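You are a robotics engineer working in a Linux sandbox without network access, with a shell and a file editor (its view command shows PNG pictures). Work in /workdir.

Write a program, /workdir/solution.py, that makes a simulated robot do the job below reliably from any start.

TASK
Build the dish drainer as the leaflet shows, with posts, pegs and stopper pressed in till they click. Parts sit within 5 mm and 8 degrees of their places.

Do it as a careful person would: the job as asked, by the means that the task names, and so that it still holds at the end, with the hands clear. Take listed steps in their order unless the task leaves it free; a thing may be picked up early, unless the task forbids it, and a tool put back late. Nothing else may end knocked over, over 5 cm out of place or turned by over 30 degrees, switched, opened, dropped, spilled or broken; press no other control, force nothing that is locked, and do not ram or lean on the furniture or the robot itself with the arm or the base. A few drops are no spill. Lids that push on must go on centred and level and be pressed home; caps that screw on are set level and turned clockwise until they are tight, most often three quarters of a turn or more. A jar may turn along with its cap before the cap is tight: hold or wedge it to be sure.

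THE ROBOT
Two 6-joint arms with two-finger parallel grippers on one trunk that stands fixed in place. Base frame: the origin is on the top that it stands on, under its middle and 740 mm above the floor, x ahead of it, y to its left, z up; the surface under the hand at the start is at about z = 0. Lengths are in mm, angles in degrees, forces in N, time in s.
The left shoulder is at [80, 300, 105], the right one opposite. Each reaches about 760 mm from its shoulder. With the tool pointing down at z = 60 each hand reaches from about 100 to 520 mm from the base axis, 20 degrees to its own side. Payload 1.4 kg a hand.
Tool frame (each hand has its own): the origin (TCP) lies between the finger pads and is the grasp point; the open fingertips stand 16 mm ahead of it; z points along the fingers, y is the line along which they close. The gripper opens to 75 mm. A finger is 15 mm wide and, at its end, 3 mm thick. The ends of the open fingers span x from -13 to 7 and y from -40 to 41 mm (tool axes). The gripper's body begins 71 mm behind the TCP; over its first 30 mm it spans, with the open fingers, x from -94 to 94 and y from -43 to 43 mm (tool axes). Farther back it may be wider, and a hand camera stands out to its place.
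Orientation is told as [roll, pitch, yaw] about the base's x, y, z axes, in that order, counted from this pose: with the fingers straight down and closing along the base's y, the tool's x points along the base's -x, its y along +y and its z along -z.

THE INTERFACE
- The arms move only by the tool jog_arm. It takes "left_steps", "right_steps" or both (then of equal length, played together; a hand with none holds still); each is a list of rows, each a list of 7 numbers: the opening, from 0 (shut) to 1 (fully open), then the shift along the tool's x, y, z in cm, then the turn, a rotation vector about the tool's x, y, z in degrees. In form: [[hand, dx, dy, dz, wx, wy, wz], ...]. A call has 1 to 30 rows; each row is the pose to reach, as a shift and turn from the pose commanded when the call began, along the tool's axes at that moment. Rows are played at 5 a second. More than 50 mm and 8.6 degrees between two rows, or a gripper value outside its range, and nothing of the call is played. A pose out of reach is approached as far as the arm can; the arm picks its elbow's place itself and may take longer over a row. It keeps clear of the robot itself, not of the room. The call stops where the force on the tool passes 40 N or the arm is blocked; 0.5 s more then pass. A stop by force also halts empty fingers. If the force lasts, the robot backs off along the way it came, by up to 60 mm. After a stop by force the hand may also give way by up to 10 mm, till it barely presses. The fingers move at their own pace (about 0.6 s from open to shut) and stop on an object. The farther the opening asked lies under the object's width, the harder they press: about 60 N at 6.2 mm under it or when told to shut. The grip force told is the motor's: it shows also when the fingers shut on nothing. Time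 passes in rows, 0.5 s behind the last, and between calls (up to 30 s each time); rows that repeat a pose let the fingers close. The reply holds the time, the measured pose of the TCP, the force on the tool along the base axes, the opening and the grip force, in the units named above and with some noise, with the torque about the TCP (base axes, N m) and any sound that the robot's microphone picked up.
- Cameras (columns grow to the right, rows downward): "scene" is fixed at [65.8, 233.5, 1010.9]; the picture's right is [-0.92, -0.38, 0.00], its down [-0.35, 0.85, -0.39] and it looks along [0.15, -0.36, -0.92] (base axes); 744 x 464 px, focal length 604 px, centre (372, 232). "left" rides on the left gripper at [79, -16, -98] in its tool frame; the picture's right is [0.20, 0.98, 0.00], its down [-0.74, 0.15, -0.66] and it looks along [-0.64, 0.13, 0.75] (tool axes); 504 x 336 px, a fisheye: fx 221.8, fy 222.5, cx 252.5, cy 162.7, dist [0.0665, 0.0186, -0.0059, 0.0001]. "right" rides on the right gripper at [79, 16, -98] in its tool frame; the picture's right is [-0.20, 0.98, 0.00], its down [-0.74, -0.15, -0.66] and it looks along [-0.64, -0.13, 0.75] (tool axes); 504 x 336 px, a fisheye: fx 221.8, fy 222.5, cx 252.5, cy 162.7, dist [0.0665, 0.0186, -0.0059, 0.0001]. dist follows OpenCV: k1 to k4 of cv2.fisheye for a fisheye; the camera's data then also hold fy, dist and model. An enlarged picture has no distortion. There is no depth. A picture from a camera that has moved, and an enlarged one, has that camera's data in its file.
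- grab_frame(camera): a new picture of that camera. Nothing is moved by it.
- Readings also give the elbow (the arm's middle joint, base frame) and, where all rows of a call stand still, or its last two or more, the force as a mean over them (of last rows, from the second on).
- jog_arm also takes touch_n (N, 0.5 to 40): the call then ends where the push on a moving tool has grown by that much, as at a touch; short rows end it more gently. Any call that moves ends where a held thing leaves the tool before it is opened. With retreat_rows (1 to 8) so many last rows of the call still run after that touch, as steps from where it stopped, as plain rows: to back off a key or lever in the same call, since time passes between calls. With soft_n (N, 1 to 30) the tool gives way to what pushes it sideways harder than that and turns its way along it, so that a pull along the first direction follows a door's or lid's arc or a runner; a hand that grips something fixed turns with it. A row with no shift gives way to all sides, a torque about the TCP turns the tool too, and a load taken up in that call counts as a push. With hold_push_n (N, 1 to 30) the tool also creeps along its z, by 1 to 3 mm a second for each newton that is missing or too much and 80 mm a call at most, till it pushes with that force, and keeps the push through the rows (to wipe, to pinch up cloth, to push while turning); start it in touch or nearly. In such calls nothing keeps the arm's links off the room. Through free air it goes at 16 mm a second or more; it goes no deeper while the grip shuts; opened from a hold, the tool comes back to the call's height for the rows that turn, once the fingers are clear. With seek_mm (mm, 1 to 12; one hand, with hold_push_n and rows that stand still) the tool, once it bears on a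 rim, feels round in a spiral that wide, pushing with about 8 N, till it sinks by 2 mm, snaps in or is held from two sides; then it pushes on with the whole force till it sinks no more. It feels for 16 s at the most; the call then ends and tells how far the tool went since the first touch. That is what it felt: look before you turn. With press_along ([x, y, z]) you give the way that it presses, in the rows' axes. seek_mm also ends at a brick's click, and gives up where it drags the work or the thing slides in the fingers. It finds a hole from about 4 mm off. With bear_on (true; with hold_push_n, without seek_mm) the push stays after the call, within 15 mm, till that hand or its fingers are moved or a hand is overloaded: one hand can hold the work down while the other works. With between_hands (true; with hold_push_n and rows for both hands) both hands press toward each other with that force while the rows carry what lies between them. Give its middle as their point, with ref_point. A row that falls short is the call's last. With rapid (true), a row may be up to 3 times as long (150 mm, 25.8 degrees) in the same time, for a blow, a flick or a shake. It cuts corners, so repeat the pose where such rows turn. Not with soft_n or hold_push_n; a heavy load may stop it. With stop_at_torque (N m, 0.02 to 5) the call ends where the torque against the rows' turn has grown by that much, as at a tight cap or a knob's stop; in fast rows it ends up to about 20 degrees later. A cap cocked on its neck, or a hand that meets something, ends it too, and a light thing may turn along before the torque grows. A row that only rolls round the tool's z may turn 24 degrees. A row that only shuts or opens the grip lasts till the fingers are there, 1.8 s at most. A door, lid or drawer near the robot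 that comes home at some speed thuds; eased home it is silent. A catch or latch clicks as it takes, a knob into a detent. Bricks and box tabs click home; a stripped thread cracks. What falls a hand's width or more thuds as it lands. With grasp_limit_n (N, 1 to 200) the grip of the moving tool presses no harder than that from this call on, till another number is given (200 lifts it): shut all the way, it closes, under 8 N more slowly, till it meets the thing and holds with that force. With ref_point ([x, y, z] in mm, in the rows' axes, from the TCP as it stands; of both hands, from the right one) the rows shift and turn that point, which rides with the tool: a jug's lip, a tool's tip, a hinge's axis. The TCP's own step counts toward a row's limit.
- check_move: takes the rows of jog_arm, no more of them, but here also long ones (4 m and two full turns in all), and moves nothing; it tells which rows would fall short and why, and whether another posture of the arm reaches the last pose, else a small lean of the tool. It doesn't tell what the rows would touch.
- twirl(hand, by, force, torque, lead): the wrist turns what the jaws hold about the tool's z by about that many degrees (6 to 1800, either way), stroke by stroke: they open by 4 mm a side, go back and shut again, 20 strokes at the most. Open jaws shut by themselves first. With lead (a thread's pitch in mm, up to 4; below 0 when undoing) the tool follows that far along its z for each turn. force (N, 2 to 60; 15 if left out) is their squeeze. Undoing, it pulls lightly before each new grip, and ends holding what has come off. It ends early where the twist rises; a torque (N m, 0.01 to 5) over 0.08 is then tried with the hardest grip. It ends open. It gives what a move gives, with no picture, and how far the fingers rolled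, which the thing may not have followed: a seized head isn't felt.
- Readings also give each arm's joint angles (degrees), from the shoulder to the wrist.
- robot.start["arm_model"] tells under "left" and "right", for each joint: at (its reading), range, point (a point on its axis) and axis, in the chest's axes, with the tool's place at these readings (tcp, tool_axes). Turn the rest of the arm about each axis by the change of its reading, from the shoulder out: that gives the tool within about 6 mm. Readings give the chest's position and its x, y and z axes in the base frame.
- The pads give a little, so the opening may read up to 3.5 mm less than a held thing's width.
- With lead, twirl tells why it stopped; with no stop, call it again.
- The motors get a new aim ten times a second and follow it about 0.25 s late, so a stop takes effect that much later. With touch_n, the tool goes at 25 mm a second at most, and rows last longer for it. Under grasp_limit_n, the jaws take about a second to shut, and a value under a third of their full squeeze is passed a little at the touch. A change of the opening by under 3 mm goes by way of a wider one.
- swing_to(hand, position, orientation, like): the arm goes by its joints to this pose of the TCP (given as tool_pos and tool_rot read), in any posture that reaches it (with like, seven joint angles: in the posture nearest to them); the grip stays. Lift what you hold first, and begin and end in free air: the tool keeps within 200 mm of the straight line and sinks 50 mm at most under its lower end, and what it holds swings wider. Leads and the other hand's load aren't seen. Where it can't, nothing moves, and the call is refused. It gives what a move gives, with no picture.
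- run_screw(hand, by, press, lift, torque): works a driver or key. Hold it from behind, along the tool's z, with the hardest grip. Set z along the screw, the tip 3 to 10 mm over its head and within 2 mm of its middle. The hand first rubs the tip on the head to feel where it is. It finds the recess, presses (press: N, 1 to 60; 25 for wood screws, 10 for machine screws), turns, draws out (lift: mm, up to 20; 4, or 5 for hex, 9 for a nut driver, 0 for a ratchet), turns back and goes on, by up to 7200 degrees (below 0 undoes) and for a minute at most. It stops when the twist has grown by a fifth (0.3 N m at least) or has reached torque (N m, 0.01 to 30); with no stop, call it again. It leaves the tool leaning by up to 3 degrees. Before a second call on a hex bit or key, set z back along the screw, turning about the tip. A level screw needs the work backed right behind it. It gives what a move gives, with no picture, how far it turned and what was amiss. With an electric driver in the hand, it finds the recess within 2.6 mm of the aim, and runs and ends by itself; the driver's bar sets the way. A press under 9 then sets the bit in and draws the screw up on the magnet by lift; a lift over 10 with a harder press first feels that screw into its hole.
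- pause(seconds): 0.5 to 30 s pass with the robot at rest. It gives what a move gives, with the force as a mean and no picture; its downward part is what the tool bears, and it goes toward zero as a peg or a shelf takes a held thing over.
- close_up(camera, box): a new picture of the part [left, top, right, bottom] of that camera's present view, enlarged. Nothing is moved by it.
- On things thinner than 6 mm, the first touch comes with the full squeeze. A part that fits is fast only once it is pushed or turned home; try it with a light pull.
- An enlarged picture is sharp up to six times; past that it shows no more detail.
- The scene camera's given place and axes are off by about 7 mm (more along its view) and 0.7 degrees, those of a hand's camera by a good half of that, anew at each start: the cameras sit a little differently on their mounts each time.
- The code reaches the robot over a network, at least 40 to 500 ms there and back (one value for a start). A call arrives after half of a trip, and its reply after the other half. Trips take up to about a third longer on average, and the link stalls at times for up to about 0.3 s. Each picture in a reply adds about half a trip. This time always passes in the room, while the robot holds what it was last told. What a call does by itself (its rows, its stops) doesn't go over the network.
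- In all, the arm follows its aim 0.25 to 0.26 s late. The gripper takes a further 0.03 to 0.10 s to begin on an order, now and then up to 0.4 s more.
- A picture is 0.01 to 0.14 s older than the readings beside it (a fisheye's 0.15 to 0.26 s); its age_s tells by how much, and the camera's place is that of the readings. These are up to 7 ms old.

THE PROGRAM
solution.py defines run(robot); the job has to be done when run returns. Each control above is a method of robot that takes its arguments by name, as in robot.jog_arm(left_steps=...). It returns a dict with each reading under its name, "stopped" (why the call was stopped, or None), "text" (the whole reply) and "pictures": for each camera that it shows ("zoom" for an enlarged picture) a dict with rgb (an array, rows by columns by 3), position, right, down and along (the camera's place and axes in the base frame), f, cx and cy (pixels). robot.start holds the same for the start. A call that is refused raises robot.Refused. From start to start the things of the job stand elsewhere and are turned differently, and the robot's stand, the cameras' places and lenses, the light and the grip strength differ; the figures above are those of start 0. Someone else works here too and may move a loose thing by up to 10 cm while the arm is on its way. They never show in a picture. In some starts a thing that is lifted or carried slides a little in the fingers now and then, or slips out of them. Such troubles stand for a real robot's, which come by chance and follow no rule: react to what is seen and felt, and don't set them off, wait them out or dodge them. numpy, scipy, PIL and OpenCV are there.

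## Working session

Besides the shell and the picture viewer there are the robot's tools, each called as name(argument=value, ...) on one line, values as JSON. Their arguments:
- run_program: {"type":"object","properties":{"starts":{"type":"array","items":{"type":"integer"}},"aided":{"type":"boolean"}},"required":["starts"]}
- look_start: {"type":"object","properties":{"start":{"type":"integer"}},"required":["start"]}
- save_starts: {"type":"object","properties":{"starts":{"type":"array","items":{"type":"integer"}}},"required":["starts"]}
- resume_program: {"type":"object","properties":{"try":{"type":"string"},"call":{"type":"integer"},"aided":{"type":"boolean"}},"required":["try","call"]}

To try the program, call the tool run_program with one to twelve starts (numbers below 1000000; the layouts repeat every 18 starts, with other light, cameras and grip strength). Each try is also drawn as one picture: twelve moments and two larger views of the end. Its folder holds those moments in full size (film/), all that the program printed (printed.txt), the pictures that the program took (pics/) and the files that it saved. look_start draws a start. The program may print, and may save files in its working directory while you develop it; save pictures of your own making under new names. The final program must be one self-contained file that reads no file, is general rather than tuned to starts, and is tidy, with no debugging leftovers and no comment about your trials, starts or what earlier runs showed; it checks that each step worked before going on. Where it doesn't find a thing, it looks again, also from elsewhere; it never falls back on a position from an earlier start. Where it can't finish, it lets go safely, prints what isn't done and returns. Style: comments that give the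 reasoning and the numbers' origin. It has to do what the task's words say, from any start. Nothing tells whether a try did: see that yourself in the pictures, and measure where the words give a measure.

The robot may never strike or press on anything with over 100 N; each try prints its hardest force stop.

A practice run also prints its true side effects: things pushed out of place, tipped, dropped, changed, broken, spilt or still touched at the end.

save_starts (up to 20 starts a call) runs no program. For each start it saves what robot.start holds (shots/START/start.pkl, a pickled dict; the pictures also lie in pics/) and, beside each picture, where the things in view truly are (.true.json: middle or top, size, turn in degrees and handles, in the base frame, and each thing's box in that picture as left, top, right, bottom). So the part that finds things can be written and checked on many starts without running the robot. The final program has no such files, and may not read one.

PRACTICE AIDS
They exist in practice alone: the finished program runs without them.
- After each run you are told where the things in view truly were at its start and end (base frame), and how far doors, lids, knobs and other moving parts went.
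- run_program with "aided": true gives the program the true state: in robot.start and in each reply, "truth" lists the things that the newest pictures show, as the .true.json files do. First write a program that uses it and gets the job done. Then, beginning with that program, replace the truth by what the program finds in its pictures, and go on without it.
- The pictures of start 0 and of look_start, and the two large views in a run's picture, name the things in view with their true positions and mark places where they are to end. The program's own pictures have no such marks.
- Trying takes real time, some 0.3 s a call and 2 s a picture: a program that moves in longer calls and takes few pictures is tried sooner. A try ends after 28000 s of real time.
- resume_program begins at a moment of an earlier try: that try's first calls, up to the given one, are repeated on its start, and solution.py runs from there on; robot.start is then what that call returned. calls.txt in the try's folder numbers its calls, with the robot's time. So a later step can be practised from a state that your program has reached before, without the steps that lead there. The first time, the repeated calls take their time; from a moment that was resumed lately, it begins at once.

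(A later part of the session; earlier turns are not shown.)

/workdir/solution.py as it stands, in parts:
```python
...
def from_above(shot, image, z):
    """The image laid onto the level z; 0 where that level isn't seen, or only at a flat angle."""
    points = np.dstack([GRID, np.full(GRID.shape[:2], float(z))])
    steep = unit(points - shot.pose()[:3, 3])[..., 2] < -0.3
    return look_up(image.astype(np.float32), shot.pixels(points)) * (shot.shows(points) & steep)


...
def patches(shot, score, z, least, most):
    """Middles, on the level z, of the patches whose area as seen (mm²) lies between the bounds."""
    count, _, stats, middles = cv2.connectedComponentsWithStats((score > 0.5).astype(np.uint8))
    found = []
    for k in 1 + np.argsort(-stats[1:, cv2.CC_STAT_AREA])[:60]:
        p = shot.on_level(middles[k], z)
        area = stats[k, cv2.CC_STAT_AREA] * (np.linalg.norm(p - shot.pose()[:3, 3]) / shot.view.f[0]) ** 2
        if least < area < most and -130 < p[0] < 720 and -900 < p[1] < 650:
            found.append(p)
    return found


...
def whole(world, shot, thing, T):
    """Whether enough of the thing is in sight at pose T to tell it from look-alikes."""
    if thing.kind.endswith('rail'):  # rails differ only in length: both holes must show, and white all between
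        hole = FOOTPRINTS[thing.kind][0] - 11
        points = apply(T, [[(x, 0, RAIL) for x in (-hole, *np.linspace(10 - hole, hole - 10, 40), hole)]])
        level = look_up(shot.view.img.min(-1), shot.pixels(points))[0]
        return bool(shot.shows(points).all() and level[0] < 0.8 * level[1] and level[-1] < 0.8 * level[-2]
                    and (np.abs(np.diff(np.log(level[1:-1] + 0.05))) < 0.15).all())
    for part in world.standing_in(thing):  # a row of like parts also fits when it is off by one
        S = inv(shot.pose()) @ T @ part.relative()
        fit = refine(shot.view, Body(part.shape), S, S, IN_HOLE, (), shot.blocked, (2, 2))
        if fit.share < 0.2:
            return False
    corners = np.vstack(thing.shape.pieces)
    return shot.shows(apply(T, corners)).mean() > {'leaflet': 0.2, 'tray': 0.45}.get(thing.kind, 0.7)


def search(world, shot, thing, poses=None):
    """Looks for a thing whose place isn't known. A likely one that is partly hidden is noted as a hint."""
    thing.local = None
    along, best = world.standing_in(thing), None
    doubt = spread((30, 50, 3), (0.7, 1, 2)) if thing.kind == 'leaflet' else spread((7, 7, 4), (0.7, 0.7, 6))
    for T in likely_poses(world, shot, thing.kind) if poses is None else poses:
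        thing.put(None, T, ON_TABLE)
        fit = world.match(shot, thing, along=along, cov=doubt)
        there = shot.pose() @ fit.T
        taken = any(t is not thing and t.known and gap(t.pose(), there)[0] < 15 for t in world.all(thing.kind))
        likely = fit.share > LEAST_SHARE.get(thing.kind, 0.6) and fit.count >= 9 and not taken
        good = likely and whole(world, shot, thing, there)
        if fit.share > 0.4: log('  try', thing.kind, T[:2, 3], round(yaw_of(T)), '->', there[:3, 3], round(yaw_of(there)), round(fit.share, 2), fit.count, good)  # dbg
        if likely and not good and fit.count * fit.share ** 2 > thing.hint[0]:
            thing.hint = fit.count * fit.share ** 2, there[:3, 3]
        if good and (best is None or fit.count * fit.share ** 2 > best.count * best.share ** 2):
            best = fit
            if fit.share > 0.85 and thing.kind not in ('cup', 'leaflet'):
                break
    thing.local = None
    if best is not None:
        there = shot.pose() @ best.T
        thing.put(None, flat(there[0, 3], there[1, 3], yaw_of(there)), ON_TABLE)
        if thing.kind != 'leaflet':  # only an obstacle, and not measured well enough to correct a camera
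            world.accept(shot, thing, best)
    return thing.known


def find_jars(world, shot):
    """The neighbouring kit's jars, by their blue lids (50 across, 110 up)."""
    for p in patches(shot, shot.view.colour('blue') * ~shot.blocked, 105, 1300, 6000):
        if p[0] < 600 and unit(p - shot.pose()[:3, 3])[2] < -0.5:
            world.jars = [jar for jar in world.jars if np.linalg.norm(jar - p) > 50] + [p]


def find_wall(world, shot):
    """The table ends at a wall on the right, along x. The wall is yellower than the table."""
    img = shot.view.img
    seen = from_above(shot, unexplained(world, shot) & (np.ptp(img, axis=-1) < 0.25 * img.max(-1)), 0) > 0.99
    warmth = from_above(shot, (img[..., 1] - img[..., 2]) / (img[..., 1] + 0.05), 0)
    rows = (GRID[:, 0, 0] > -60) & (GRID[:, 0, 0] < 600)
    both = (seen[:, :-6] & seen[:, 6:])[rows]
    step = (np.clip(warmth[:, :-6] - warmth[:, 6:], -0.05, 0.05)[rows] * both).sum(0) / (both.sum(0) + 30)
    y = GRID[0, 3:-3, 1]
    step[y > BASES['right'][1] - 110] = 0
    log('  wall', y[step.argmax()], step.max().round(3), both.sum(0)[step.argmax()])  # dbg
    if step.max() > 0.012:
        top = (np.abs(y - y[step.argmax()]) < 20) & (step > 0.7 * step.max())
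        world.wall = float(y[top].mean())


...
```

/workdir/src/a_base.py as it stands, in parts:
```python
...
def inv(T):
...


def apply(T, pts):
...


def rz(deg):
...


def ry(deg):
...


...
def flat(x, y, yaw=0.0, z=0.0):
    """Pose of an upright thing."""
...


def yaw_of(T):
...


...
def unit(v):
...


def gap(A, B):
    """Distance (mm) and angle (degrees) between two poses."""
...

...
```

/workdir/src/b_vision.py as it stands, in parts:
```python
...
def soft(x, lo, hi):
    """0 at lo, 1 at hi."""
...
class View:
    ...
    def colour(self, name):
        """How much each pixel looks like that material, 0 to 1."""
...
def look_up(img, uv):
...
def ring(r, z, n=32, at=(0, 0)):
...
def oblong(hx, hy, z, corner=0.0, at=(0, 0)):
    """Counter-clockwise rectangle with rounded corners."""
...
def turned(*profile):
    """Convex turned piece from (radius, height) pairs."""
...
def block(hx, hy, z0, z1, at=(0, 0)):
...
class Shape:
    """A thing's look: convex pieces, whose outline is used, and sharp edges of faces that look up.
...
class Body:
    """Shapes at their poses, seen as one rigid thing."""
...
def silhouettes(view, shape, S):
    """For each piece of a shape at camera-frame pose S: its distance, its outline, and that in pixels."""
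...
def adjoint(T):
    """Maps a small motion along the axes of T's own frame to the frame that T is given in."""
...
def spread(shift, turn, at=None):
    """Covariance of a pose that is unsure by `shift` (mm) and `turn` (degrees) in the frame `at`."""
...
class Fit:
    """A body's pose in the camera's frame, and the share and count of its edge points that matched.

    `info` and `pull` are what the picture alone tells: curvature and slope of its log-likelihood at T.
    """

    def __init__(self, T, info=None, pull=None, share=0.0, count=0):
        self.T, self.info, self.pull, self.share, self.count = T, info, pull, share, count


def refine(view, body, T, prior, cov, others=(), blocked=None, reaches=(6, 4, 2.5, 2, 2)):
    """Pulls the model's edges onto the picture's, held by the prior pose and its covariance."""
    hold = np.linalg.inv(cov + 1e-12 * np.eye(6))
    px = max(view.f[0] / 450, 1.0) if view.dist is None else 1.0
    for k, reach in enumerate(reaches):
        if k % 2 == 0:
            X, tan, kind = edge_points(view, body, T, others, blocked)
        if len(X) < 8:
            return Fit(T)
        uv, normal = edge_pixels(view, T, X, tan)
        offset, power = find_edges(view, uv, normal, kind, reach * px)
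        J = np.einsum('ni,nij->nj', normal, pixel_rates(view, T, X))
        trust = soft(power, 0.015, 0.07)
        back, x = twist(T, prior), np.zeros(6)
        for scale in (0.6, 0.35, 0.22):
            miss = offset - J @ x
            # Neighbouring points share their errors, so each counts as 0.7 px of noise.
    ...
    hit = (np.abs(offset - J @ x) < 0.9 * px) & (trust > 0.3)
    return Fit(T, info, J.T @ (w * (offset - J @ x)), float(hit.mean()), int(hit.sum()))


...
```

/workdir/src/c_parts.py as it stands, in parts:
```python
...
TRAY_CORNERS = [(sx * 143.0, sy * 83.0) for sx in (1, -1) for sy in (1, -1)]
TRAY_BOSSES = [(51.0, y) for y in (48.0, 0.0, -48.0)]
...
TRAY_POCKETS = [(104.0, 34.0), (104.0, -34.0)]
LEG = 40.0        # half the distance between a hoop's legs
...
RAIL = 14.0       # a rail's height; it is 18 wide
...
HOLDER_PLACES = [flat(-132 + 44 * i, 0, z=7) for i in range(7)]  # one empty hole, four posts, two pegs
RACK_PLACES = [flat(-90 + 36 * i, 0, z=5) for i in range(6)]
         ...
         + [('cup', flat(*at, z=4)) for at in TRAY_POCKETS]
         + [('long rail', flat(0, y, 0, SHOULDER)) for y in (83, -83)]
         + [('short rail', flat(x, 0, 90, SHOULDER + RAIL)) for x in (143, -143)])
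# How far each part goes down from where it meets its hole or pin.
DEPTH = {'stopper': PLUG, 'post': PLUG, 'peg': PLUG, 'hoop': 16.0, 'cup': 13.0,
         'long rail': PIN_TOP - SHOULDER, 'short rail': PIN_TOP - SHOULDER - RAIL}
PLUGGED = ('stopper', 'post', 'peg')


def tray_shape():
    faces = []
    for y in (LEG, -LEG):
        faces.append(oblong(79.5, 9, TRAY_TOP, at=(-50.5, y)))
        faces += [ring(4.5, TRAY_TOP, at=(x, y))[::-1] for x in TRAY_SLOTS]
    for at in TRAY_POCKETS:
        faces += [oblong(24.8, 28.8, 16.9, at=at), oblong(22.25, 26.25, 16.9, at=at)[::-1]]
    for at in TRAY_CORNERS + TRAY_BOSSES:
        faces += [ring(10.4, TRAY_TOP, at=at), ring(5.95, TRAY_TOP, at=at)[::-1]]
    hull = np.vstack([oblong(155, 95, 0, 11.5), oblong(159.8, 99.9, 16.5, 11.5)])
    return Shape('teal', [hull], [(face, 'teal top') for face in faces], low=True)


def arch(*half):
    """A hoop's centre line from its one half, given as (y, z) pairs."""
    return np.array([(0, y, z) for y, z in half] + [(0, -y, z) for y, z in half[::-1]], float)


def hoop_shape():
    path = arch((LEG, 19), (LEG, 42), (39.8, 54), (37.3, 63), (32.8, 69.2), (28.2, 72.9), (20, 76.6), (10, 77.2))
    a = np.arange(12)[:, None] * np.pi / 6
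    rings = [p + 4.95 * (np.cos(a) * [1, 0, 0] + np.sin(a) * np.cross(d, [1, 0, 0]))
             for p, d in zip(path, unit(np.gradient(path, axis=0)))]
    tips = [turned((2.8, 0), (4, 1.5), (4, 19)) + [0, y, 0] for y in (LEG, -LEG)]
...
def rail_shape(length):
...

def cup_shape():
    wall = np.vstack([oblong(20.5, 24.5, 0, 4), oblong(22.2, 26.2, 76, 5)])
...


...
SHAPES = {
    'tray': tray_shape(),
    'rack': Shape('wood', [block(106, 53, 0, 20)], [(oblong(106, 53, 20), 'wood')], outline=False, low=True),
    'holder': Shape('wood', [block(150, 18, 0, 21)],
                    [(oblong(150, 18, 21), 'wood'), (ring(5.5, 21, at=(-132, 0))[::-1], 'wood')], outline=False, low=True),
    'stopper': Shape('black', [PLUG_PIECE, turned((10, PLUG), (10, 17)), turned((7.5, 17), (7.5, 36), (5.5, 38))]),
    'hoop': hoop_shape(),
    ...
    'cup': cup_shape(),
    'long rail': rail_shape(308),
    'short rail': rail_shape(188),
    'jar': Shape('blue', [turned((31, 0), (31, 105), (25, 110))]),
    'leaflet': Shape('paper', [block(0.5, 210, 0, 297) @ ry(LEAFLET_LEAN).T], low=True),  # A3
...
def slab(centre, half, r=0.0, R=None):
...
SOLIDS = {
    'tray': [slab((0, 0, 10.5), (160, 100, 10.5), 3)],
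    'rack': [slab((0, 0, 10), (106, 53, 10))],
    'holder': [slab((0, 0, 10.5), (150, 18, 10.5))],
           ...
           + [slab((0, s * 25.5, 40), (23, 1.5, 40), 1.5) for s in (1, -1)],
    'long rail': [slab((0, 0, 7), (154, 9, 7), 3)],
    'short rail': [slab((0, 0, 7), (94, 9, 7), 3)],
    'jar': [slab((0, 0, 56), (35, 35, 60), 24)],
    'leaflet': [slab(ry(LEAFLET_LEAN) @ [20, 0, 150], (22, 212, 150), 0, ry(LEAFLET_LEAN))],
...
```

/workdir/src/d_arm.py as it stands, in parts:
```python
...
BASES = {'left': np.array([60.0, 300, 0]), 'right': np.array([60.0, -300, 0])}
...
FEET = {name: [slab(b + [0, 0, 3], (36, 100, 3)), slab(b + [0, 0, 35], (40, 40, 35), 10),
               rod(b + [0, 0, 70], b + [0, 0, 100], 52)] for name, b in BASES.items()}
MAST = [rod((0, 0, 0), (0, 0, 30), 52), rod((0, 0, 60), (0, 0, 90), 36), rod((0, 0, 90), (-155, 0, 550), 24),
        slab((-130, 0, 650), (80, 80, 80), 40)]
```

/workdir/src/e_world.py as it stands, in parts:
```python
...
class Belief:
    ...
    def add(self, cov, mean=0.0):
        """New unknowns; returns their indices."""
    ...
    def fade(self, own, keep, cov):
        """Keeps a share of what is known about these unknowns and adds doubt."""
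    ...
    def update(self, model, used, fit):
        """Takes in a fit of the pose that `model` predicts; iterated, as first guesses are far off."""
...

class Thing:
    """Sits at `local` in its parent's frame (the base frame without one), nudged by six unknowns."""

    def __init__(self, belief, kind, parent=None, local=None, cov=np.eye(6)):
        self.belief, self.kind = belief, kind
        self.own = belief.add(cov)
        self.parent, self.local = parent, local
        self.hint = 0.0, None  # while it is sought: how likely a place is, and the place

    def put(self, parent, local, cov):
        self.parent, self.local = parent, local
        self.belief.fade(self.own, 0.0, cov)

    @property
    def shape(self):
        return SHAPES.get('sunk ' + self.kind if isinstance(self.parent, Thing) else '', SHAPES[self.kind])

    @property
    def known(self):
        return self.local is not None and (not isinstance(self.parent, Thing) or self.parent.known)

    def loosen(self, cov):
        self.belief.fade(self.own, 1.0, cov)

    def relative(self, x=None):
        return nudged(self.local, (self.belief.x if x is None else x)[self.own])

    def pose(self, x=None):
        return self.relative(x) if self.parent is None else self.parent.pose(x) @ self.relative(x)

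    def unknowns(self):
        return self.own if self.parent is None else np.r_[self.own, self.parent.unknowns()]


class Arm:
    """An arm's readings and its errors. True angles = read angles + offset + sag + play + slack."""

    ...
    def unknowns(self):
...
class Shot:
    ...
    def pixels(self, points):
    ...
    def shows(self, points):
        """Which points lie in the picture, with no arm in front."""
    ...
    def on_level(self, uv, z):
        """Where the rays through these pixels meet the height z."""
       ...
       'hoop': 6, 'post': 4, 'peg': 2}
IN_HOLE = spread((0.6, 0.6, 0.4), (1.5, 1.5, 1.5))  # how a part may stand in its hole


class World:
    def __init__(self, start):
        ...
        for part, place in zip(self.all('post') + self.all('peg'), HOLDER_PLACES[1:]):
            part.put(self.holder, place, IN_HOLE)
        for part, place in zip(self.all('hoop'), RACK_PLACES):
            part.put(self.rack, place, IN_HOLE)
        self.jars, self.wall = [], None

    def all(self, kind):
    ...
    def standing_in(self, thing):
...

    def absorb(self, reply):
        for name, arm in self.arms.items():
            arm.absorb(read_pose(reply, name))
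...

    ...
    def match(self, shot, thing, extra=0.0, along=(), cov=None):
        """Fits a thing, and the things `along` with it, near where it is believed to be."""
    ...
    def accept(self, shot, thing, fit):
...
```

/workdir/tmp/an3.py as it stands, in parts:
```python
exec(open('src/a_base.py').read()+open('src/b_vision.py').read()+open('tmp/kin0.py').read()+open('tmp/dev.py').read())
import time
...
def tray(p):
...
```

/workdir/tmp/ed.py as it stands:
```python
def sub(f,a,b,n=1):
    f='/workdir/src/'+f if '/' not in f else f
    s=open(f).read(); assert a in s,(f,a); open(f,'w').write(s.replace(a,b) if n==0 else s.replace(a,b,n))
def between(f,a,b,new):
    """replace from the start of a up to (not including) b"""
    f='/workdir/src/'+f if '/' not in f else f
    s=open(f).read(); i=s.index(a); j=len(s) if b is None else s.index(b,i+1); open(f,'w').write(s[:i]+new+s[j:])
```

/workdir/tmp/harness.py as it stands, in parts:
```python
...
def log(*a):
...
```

View /workdir/tmp/a.png

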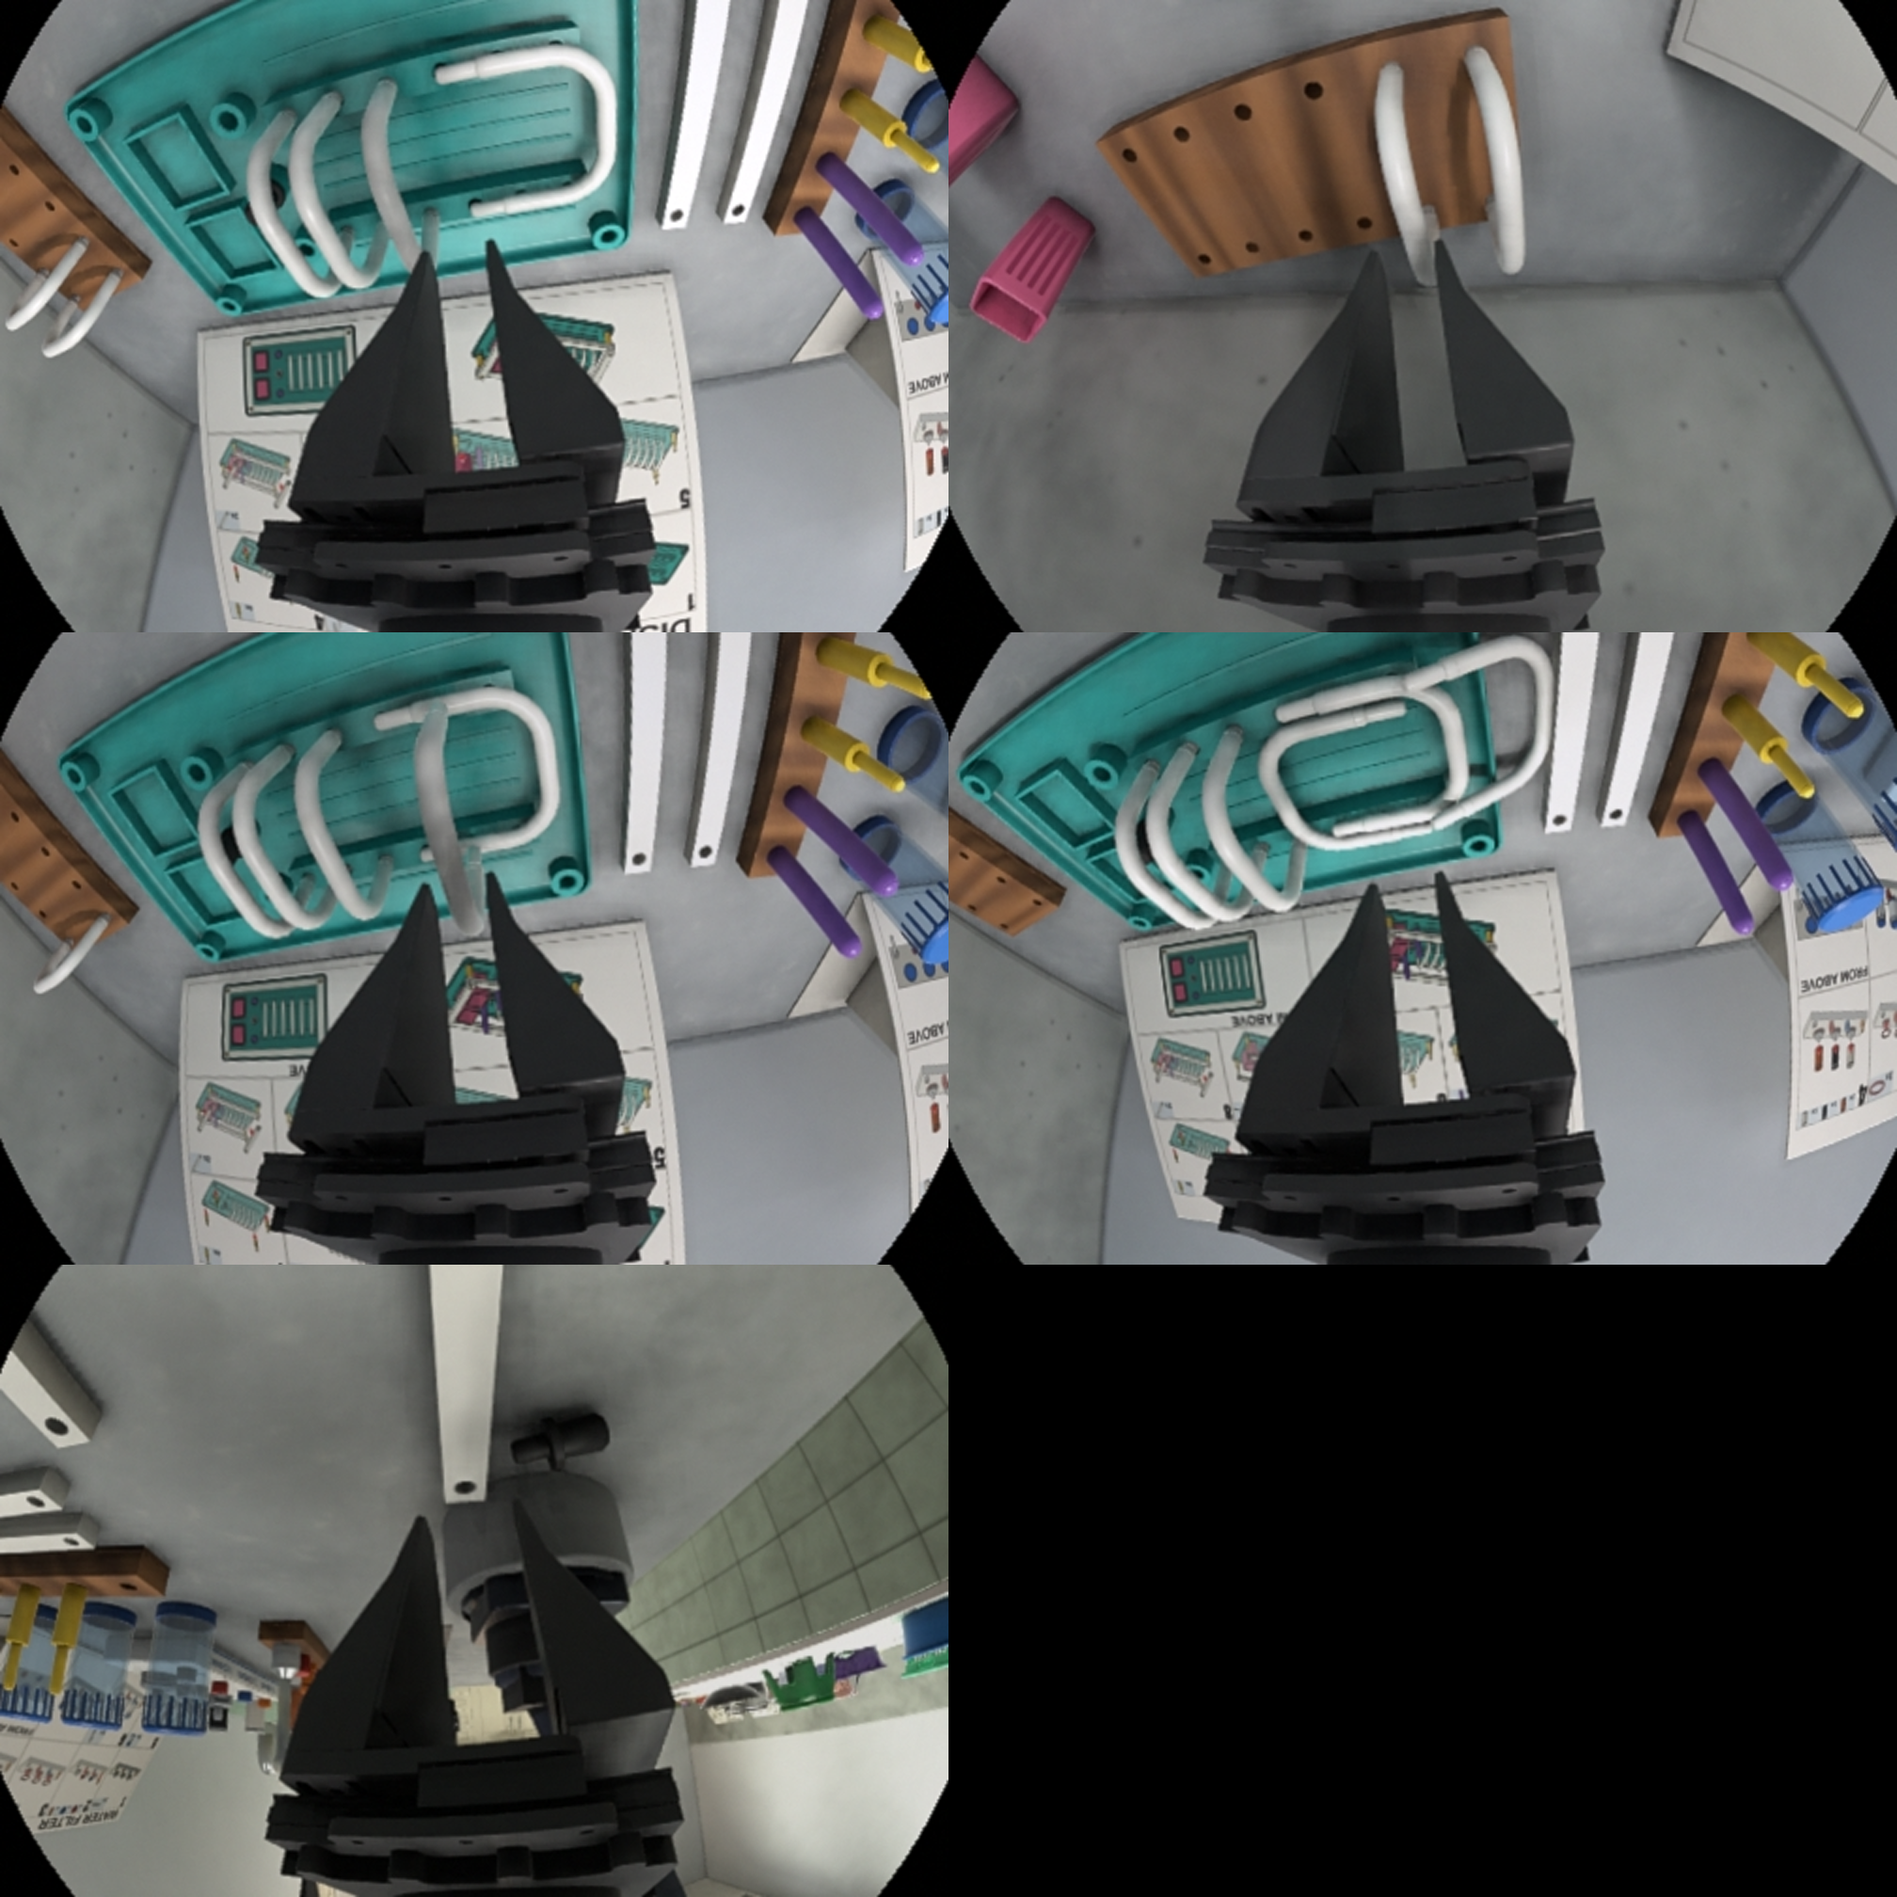

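```bash
cd /workdir; cp -r src tmp/src_v1; python3 - <<'E'
exec(open('/workdir/tmp/ed.py').read())
# ---------------- vision: total count
f='b_vision.py'
sub(f,'''        self.T, self.info, self.pull, self.share, self.count = T, info, pull, share, count
''','''        self.T, self.info, self.pull, self.share, self.count = T, info, pull, share, count
        self.total = total
''')
sub(f,"share=0.0, count=0):","share=0.0, count=0, total=0):")
sub(f,"float(hit.mean()), int(hit.sum()))","float(hit.mean()), int(hit.sum()), len(hit))")
sub(f,"and the share and count of its edge points that matched.","and the share and count of its `total` edge points that matched.")

# ---------------- parts
f='c_parts.py'
sub(f,"""PLUGGED = ('stopper', 'post', 'peg')
""","""PLUGGED = ('stopper', 'post', 'peg')
RAILS = {'long rail': 308.0, 'short rail': 188.0}  # lengths; the holes are 11 from the ends
# The points that have to find a hole or a pin, and how far off they may be: the hole's mouth less the tip.
TIPS = {kind: np.zeros((1, 3)) for kind in PLUGGED}
TIPS.update({'hoop': np.array([[0, LEG, 0], [0, -LEG, 0]]), 'cup': np.array([[20, 24, 0], [-20, -24, 0]])})
TIPS.update({kind: np.array([[s * (length / 2 - 11), 0, 0] for s in (1, -1)]) for kind, length in RAILS.items()})
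CATCH = {'stopper': 2.5, 'post': 2.5, 'peg': 2.5, 'hoop': 1.7, 'cup': 1.8, 'long rail': 2.3, 'short rail': 2.3}
# How a part stands in its hole or on its pins: a hoop may lean sideways, a cup may turn a little.
IN_HOLE = {kind: spread((0.4, 0.4, 0.3), (0.7, 0.7, 0)) for kind in PLUGGED}
IN_HOLE.update({'hoop': spread((0.4, 0.35, 0.3), (0.25, 2.5, 0.4)), 'cup': spread((1.2, 1.2, 0.3), (0.4, 0.4, 2))})
IN_HOLE.update({kind: spread((0.6, 0.6, 0.4), (1.0, 0.3, 0.3)) for kind in RAILS})


def lying(height, middle, turn):
    \"\"\"A part turned over, with the point `middle` up its axis at that height above the origin.\"\"\"
    return pose((0, 0, height), turn) @ pose((0, 0, -middle))


# The ways in which a part comes to rest after a fall.
FALLEN = {
    'stopper': [lying(9.6, 20, ry(98)), lying(19, 19, ry(180))],
    'post': [lying(8, 42, ry(90))], 'peg': [lying(7.9, 53, ry(91))], 'hoop': [lying(5, 42, ry(90))],
    'cup': [lying(22, 40, ry(88)), lying(26, 40, ry(88) @ rz(90)), lying(40, 40, ry(180))],
    'long rail': [], 'short rail': [],
}
""")
sub(f,"""    'rack': Shape('wood', [block(106, 53, 0, 20)], [(oblong(106, 53, 20), 'wood')], outline=False, low=True),
    'holder': Shape('wood', [block(150, 18, 0, 21)],
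                    [(oblong(150, 18, 21), 'wood'), (ring(5.5, 21, at=(-132, 0))[::-1], 'wood')], outline=False, low=True),
""","""    'rack': board_shape(106, 53, 20, 4.5, [(T[0, 3], y) for T in RACK_PLACES for y in (LEG, -LEG)]),
    'holder': board_shape(150, 18, 21, 5.5, [T[:2, 3] for T in HOLDER_PLACES]),
""")
sub(f,"def cup_shape():","""def board_shape(hx, hy, height, radius, holes):
    faces = [oblong(hx, hy, height)] + [ring(radius, height, at=at)[::-1] for at in holes]
    return Shape('wood', [block(hx, hy, 0, height)], [(face, 'wood') for face in faces], outline=False, low=True)


def cup_shape():""")
sub(f,"""    'long rail': rail_shape(308),
    'short rail': rail_shape(188),
""","""    **{kind: rail_shape(length) for kind, length in RAILS.items()},
""")
sub(f,"""    'tray': [slab((0, 0, 10.5), (160, 100, 10.5), 3)],
""","""    'tray': [slab((0, 0, 2), (158, 98, 2))] + [slab((*at, 9), (25, 29, 8)) for at in TRAY_POCKETS]
            + [slab((*at, 11), (10.4, 10.4, 10), 5) for at in TRAY_CORNERS + TRAY_BOSSES]
            + [piece for s in (1, -1) for piece in (slab((s * 157.5, 0, 9), (2.5, 100, 8)),
                                                    slab((0, s * 97.5, 9), (160, 2.5, 8)),
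                                                    slab((-50.5, s * LEG, 11), (79.5, 9, 10)))],
""")
sub(f,"""    'long rail': [slab((0, 0, 7), (154, 9, 7), 3)],
    'short rail': [slab((0, 0, 7), (94, 9, 7), 3)],
""","""    **{kind: [slab((0, 0, 7), (length / 2, 9, 7), 3)] for kind, length in RAILS.items()},
""")

# ---------------- world
f='e_world.py'
between(f,"class Thing:","    def relative(self","""class Thing:
    \"\"\"Sits at `local` in its parent's frame (the base frame without one), nudged by six unknowns.\"\"\"

    def __init__(self, belief, kind, parent=None, local=None, cov=np.eye(6)):
        self.belief, self.kind = belief, kind
        self.own = belief.add(cov)
        self.parent, self.local = parent, local
        self.hint = 0.0, None  # while it is sought: how likely a place is, and the place
        self.last = None       # its pose when it was lost; from then on it may lie in any way

    def put(self, parent, local, cov):
        self.parent, self.local = parent, local
        self.belief.fade(self.own, 0.0, 0.0)
        self.loosen(cov)

    def loosen(self, cov):
        \"\"\"Adds doubt. A round part's spin can't be seen and doesn't matter, so it is held still.\"\"\"
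        free = np.r_[np.ones(5), self.kind not in PLUGGED]
        self.belief.fade(self.own, 1.0, cov * np.outer(free, free))

    def lose(self):
        self.last = self.pose()
        self.hint = 1.0, apply(self.last, np.vstack(self.shape.pieces)).mean(0) * [1, 1, 0]
        self.parent, self.local = None, None

    @property
    def shape(self):
        return SHAPES.get('sunk ' + self.kind if isinstance(self.parent, Thing) else '', SHAPES[self.kind])

    @property
    def known(self):
        return self.local is not None and (not isinstance(self.parent, Thing) or self.parent.known)

""")
sub(f,"class Arm:","""class Place:
    \"\"\"Where a part may be left: at `seat` in the frame of what has a hole for it, or on the table.\"\"\"

    def __init__(self, parent, seat):
        self.parent, self.seat = parent, seat

    def pose(self):
        return self.seat if self.parent is None else self.parent.pose() @ self.seat

    def depth(self, kind):
        return 0.0 if self.parent is None else DEPTH[kind]


def level(cov, T):
    \"\"\"A covariance meant for an upright thing, for one that lies as T.\"\"\"
    A = adjoint(pose(R=T[:3, :3].T))
    return A @ cov @ A.T


class Arm:""")
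sub(f,"IN_HOLE = spread((0.6, 0.6, 0.4), (1.5, 1.5, 1.5))  # how a part may stand in its hole\n","")
sub(f,"part.put(self.holder, place, IN_HOLE)","part.put(self.holder, place, IN_HOLE[part.kind])")
sub(f,"part.put(self.rack, place, IN_HOLE)","part.put(self.rack, place, IN_HOLE[part.kind])")
sub(f,"""    def absorb(self, reply):
        for name""","""    def holes_for(self, part):
        \"\"\"The places in the rack or the holder that fit this part and are free.\"\"\"
        board, seats = {'hoop': (self.rack, RACK_PLACES), **dict.fromkeys(PLUGGED, (self.holder, HOLDER_PLACES))
                        }.get(part.kind, (None, []))
        taken = [t.local for t in self.standing_in(board) if t is not part and t.known]
        return [Place(board, seat) for seat in seats if board.known and all(gap(seat, T)[0] > 10 for T in taken)]

    def left_edge(self):
        \"\"\"Where the neighbouring kit begins.\"\"\"
        return min([jar[1] for jar in self.jars] + [570]) + 30

    def absorb(self, reply):
        for name""")
E
cat > src/f_find.py <<'E'


# ---------------------------------------------------------------- finding things
# A picture is laid flat onto the table, where a thing's footprint is sought by its colour. Each
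# such guess then has to pass a fit of the thing's edges.

CELL = 3.0
GRID = np.stack(np.meshgrid(np.arange(-150, 750, CELL), np.arange(-900, 650, CELL), indexing='ij'), -1)
ON_TABLE = spread((40, 40, 0.2), (0.1, 0.1, 20))
ANYHOW = spread((40, 40, 10), (10, 10, 20))
LEAST_SHARE = {'leaflet': 0.5, 'rack': 0.45, 'holder': 0.42, 'long rail': 0.75, 'short rail': 0.75}


def from_above(shot, image, z):
    """The image laid onto the level z; 0 where that level isn't seen, or only at a flat angle."""
    points = np.dstack([GRID, np.full(GRID.shape[:2], float(z))])
    steep = unit(points - shot.pose()[:3, 3])[..., 2] < -0.3
    return look_up(image.astype(np.float32), shot.pixels(points)) * (shot.shows(points) & steep)


def unexplained(world, shot, colour=None):
    """The pixels that neither the robot nor a known thing (of that colour, if one is given) accounts for."""
    mask = shot.blocked.astype(np.uint8)
    back = inv(shot.pose())
    robot = Shape('black', [apply(T, block(h[0] + r, h[1] + r, -h[2] - r, h[2] + r))
                            for T, h, r in FEET['left'] + FEET['right'] + MAST[1:]] + [turned((52, 0), (52, 40))])
    shapes = [(t.shape, t.pose()) for t in world.known() if colour is None or t.shape.colour in (colour, 'paper')]
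    shapes += [(SHAPES['jar'], flat(x, y)) for x, y, _ in world.jars]
    for shape, T in shapes + [(robot, np.eye(4))]:
        for _, _, uv in silhouettes(shot.view, shape, back @ T):
            cv2.fillPoly(mask, [uv], 1, shift=4)
            cv2.polylines(mask, [uv], True, 1, 3, shift=4)
    return mask == 0


def colour_from_above(world, shot, colour, z, free):
    top = from_above(shot, shot.view.colour(colour) * free, z) * (GRID[..., 1] < world.left_edge())
    if colour == 'white':  # the table may shine as brightly, so only brighter than its surroundings counts
        light = from_above(shot, shot.view.img.min(-1), z)
        around = cv2.medianBlur(np.clip(light * 100, 0, 255).astype(np.uint8), 27) / 100
        top *= soft(light / np.maximum(around, 0.4), 1.05, 1.3)
    return top.astype(np.float32)


def footprints(top, shape, rest=np.eye(4), most=3, span=180):
    """Poses at which the shape, resting so and seen from above, fills with the score in `top` and its border doesn't."""
    corners = [apply(rest, piece)[:, :2] for piece in shape.pieces]
    reach = int(max(np.linalg.norm(c, axis=1).max() for c in corners)) + 14
    plan = np.zeros((2 * reach + 1, 2 * reach + 1), np.uint8)  # 1 mm a pixel
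    for c in corners:
        cv2.fillPoly(plan, [cv2.convexHull(np.round(c + reach).astype(np.int32))], 1)
    outside = cv2.distanceTransform(1 - plan, cv2.DIST_L2, 3) - cv2.distanceTransform(plan, cv2.DIST_L2, 3)
    n = int(reach / CELL)
    cells = np.stack(np.meshgrid(*[np.arange(-n, n + 1) * CELL] * 2, indexing='ij'), -1)
    best, best_yaw = np.zeros(top.shape, np.float32), np.zeros(top.shape)
    # From one turn to the next, the far ends move by a third of the shape's thickness.
    for yaw in np.arange(0, span, np.clip(math.degrees(-0.65 * outside.min() / reach), 2, 6)):
        out = look_up(outside, cells @ rz(yaw)[:2, :2] + reach)
        inner, border = soft(out, 1, -2), soft(out, 1, 4) * soft(out, 12, 9)
        score = cv2.filter2D(top, -1, (inner / inner.sum() - 0.6 * border / border.sum()).astype(np.float32),
                             borderType=cv2.BORDER_CONSTANT)
        best_yaw[score > best] = yaw
        best = np.maximum(best, score)
    found, box = [], np.abs(np.vstack(corners)).max(0) + [0, 9]
    while len(found) < most and best.max() > 0.25:
        at = np.unravel_index(best.argmax(), best.shape)
        found.append(flat(*GRID[at], best_yaw[at]))
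        best[(np.abs((GRID - GRID[at]) @ found[-1][:2, :2]) < box).all(-1)] = 0
    return found


def patches(shot, score, z, least, most):
    """Middles, on the level z, of the patches whose area as seen (mm²) lies between the bounds."""
    count, _, stats, middles = cv2.connectedComponentsWithStats((score > 0.5).astype(np.uint8))
    found = []
    for k in 1 + np.argsort(-stats[1:, cv2.CC_STAT_AREA])[:60]:
        p = shot.on_level(middles[k], z)
        area = stats[k, cv2.CC_STAT_AREA] * (np.linalg.norm(p - shot.pose()[:3, 3]) / shot.view.f[0]) ** 2
        if least < area < most and -130 < p[0] < 720 and -900 < p[1] < 650:
            found.append(p)
    return found


def standing_poses(world, shot, kind, free):
    """Where this picture suggests a thing of that kind, standing on the table as it was laid out."""
    view, shape = shot.view, SHAPES[kind]
    if kind == 'leaflet':  # it stands behind the tray
        return [flat(world.tray.pose()[0, 3] + 135, world.tray.pose()[1, 3] + y) for y in (-120, -40, 40, 120)]
    if kind == 'cup':
        return [flat(p[0], p[1], yaw) for p in patches(shot, view.colour('pink') * free, 45, 900, 16000)[:2]
                for yaw in range(0, 180, 30)]
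    if kind == 'stopper':
        return [flat(p[0], p[1]) for p in patches(shot, view.colour('black') * free, 22, 170, 1000)
                if (world.wall or -900) + 5 < p[1] < world.left_edge()][:8]
    if kind in RAILS:
        return footprints(colour_from_above(world, shot, 'white', RAIL, free), shape)
    if kind == 'rack':  # the hoops cut the wood into stripes
        top = cv2.morphologyEx(colour_from_above(world, shot, 'wood', 25, free), cv2.MORPH_CLOSE, np.ones((7, 7), np.uint8))
        return [T @ flat(x, 0) for T in footprints(top, shape, most=1) for x in (0, -30, 30)]
    if kind in ('tray', 'holder'):
        colours, z = (['teal'], 12) if kind == 'tray' else (['wood', 'yellow', 'purple'], 21)
        top = sum(colour_from_above(world, shot, colour, z, free) for colour in colours)
        return [T @ flat(0, 0, turn) for T in footprints(top, shape, most=2) for turn in (0, 180)]
    return []


def fallen_poses(world, shot, kind, free):
    """Where this picture suggests a part of that kind that has toppled."""
    found = []
    for rest in FALLEN.get(kind, []):
        height = apply(rest, np.vstack(SHAPES[kind].pieces))[:, 2].max()
        top = colour_from_above(world, shot, SHAPES[kind].colour, 0.6 * height, free)
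        found += [T @ flat(0, 0, turn) @ rest for T in footprints(top, SHAPES[kind], rest, 2, 360) for turn in (0, 180)]
    return found


def whole(world, shot, thing, T):
    """Whether enough of the thing is in sight at pose T to tell it from look-alikes."""
    if thing.kind in RAILS:  # rails differ only in length: both holes must show, and white all between
        hole = TIPS[thing.kind][0, 0]
        points = apply(T, [[(x, 0, RAIL) for x in (-hole, *np.linspace(10 - hole, hole - 10, 40), hole)]])
        light = look_up(shot.view.img.min(-1), shot.pixels(points))[0]
        dips = sorted([light[0] / light[2], light[-1] / light[-3]])  # a far hole is blurred and paler
        return bool(shot.shows(points).all() and dips[0] < 0.8 and dips[1] < 0.9
                    and (np.abs(np.diff(np.log(light[1:-1] + 0.05))) < 0.15).all())
    for part in world.standing_in(thing):  # a row of like parts also fits when it is off by one
        S = inv(shot.pose()) @ T @ part.relative()
        fit = refine(shot.view, Body(part.shape), S, S, spread(0.6, 1.5), (), shot.blocked, (2, 2))
        if fit.share < 0.2 and thing is not world.tray:
            return False
    corners = np.vstack(thing.shape.pieces)
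    return shot.shows(apply(T, corners)).mean() > {'leaflet': 0.2, 'tray': 0.45}.get(thing.kind, 0.7)


def search(world, shot, thing):
    """Looks for a thing whose place isn't known. A likely one that is partly hidden is noted as a hint."""
    kind, along, best = thing.kind, world.standing_in(thing), None
    astray = thing.last is not None and kind in FALLEN
    free = unexplained(world, shot, thing.shape.colour if astray else None)
    flat_doubt = spread((30, 50, 3), (0.7, 1, 2)) if kind == 'leaflet' else spread((7, 7, 4), (0.7, 0.7, 6))
    poses = standing_poses(world, shot, kind, free) + (fallen_poses(world, shot, kind, free) if astray else [])
    tries = [(T, flat_doubt, ON_TABLE, 1.0) for T in poses]
    if astray:  # it may also be where it was, or rest on other things; on the table is likelier
        eye = shot.pose()[:3, 3]
        lifted = [pose((eye - T[:3, 3]) * 14 / eye[2]) @ T for T in poses]
        tries += [(T, spread((7, 7, 8), (9, 9, 8)), ANYHOW, 0.8) for T in [thing.last] + lifted]
    for T, doubt, cov, favour in tries:
        thing.put(None, T, 0 * cov)
        fit = world.match(shot, thing, along=along, cov=level(doubt, T))
        there = shot.pose() @ fit.T
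        taken = any(t is not thing and t.known and gap(t.pose(), there)[0] < 15 for t in world.all(kind))
        likely = fit.share > LEAST_SHARE.get(kind, 0.6) and fit.count >= 9 and not taken
        good = likely and whole(world, shot, thing, there)
        merit = favour * fit.count * fit.share ** 2
        if fit.share > 0.4: log('  try', kind, T[:3, 3], T[:3, 2], '->', there[:3, 3], round(yaw_of(there)), round(fit.share, 2), fit.count, favour, good)  # dbg
        if likely and not good and merit > thing.hint[0]:
            thing.hint = merit, there[:3, 3]
        if good and (best is None or merit > best[0]):
            if cov is ON_TABLE:  # it stays flat on the table, whatever the camera's error makes of it
                turn = yaw_of(there @ inv(T))
                there = flat(*there[:2, 3], turn, T[2, 3]) @ pose(R=T[:3, :3])
            best = merit, fit, there, cov
            if fit.share > 0.85 and not astray and kind not in ('cup', 'leaflet'):
                break
    thing.local = None
    if best is not None:
        _, fit, there, cov = best
        thing.put(None, there, level(cov, there))
        if kind != 'leaflet':  # only an obstacle, and not measured well enough to correct a camera
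            world.accept(shot, thing, fit)
    return thing.known


def find_jars(world, shot):
    """The neighbouring kit's jars, by their blue lids (50 across, 110 up)."""
    for p in patches(shot, shot.view.colour('blue') * ~shot.blocked, 105, 1300, 6000):
        if p[0] < 600 and unit(p - shot.pose()[:3, 3])[2] < -0.5:
            world.jars = [jar for jar in world.jars if np.linalg.norm(jar - p) > 50] + [p]


def find_wall(world, shot):
    """The table ends at a wall on the right, along x. The wall is yellower than the table."""
    img = shot.view.img
    seen = from_above(shot, unexplained(world, shot) & (np.ptp(img, axis=-1) < 0.25 * img.max(-1)), 0) > 0.99
    warmth = from_above(shot, (img[..., 1] - img[..., 2]) / (img[..., 1] + 0.05), 0)
    rows = (GRID[:, 0, 0] > -60) & (GRID[:, 0, 0] < 600)
    both = (seen[:, :-6] & seen[:, 6:])[rows]
    step = (np.clip(warmth[:, :-6] - warmth[:, 6:], -0.05, 0.05)[rows] * both).sum(0) / (both.sum(0) + 30)
    y = GRID[0, 3:-3, 1]
    step[y > BASES['right'][1] - 110] = 0
    log('  wall', y[step.argmax()], step.max().round(3), both.sum(0)[step.argmax()])  # dbg
    if step.max() > 0.012:
        top = (np.abs(y - y[step.argmax()]) < 20) & (step > 0.7 * step.max())
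        world.wall = float(y[top].mean())
E
cat tmp/t4.py; ls tmp/*.py
```

```text
exec(open('/workdir/tmp/pre.py').read())
import time
L=pickle.load(open('tmp/layouts.pkl','rb'))
def world_of(i):
    w=World(start(i)); l=L[i]
    for t,T in zip(w.things,l['things']):
        if T is not None: t.put(None,T,spread(1,.2))
    st=w.all('stopper')[0]
    if not st.known: st.put(None,flat(*{12:(430,235),16:(150,-265),1:(200,100),2:(150,-60),5:(100,-230),6:(150,-200)}[i]),spread(1,.2))
    w.wall=l['wall']; x0=268 if i in(3,4,5,17) else 322; w.jars=[np.array([x0+86*k,w.wall+790,105]) for k in range(3)]
    return w
SEATS=[('stopper',flat(51,0,z=7))]+[('hoop',flat(x,0,z=5)) for x in TRAY_SLOTS[::-1]]+[('post',flat(*c,z=7)) for c in TRAY_CORNERS]+[('peg',flat(51,y,z=7)) for y in (48,-48)]+[('cup',flat(*c,z=4)) for c in TRAY_POCKETS]+[('long rail',flat(0,y,z=61)) for y in (83,-83)]+[('short rail',flat(x,0,90,75)) for x in (143,-143)]
if __name__=='__main__':
  for i in map(int,sys.argv[1:]) if sys.argv[1:] else range(18):
    w=world_of(i); out=[]; t0=time.time()
    for kind,S in SEATS:
        left=[p for p in w.all(kind) if p.parent is not w.tray]
        if kind in('hoop','post','peg'): left=left[:1]
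        plans=[(plan_transfer(w,p,p.pose(),w.tray.pose()@S,(LIFTS.get(kind,24),LIFTS.get(kind,45))),p) for p in left]
        ok=[x for x in plans if x[0]]
        if ok:
            pl,p=min(ok,key=lambda x:x[0].cost); lean=math.degrees(math.acos(min(1,-pl.grasp.G[2,2])))
            out.append('%s%s%.0f/%.0f'%(kind[:2],pl.arm.name[0].upper(),lean,pl.cost))
        else: p=left[0]; out.append(kind[:2]+'-----')
        p.put(w.tray,S,IN_HOLE)
    print(i,' '.join(out),round(time.time()-t0),flush=True)
tmp/S1.py
tmp/an1.py
tmp/an10.py
tmp/an11.py
tmp/an2.py
tmp/an3.py
tmp/an4.py
tmp/an5.py
tmp/an6.py
tmp/an7.py
tmp/an8.py
tmp/an9.py
tmp/dev.py
tmp/ed.py
tmp/exp1.py
tmp/exp2.py
tmp/harness.py
tmp/kin0.py
tmp/m1.py
tmp/m2.py
tmp/m3.py
tmp/m4.py
tmp/pre.py
tmp/s1.py
tmp/s10.py
tmp/s2.py
tmp/s3.py
tmp/s4.py
tmp/s5.py
tmp/s6.py
tmp/s7.py
tmp/s8.py
tmp/s9.py
tmp/sheet.py
tmp/t1.py
tmp/t2.py
tmp/t3.py
tmp/t4.py
tmp/v.py
```

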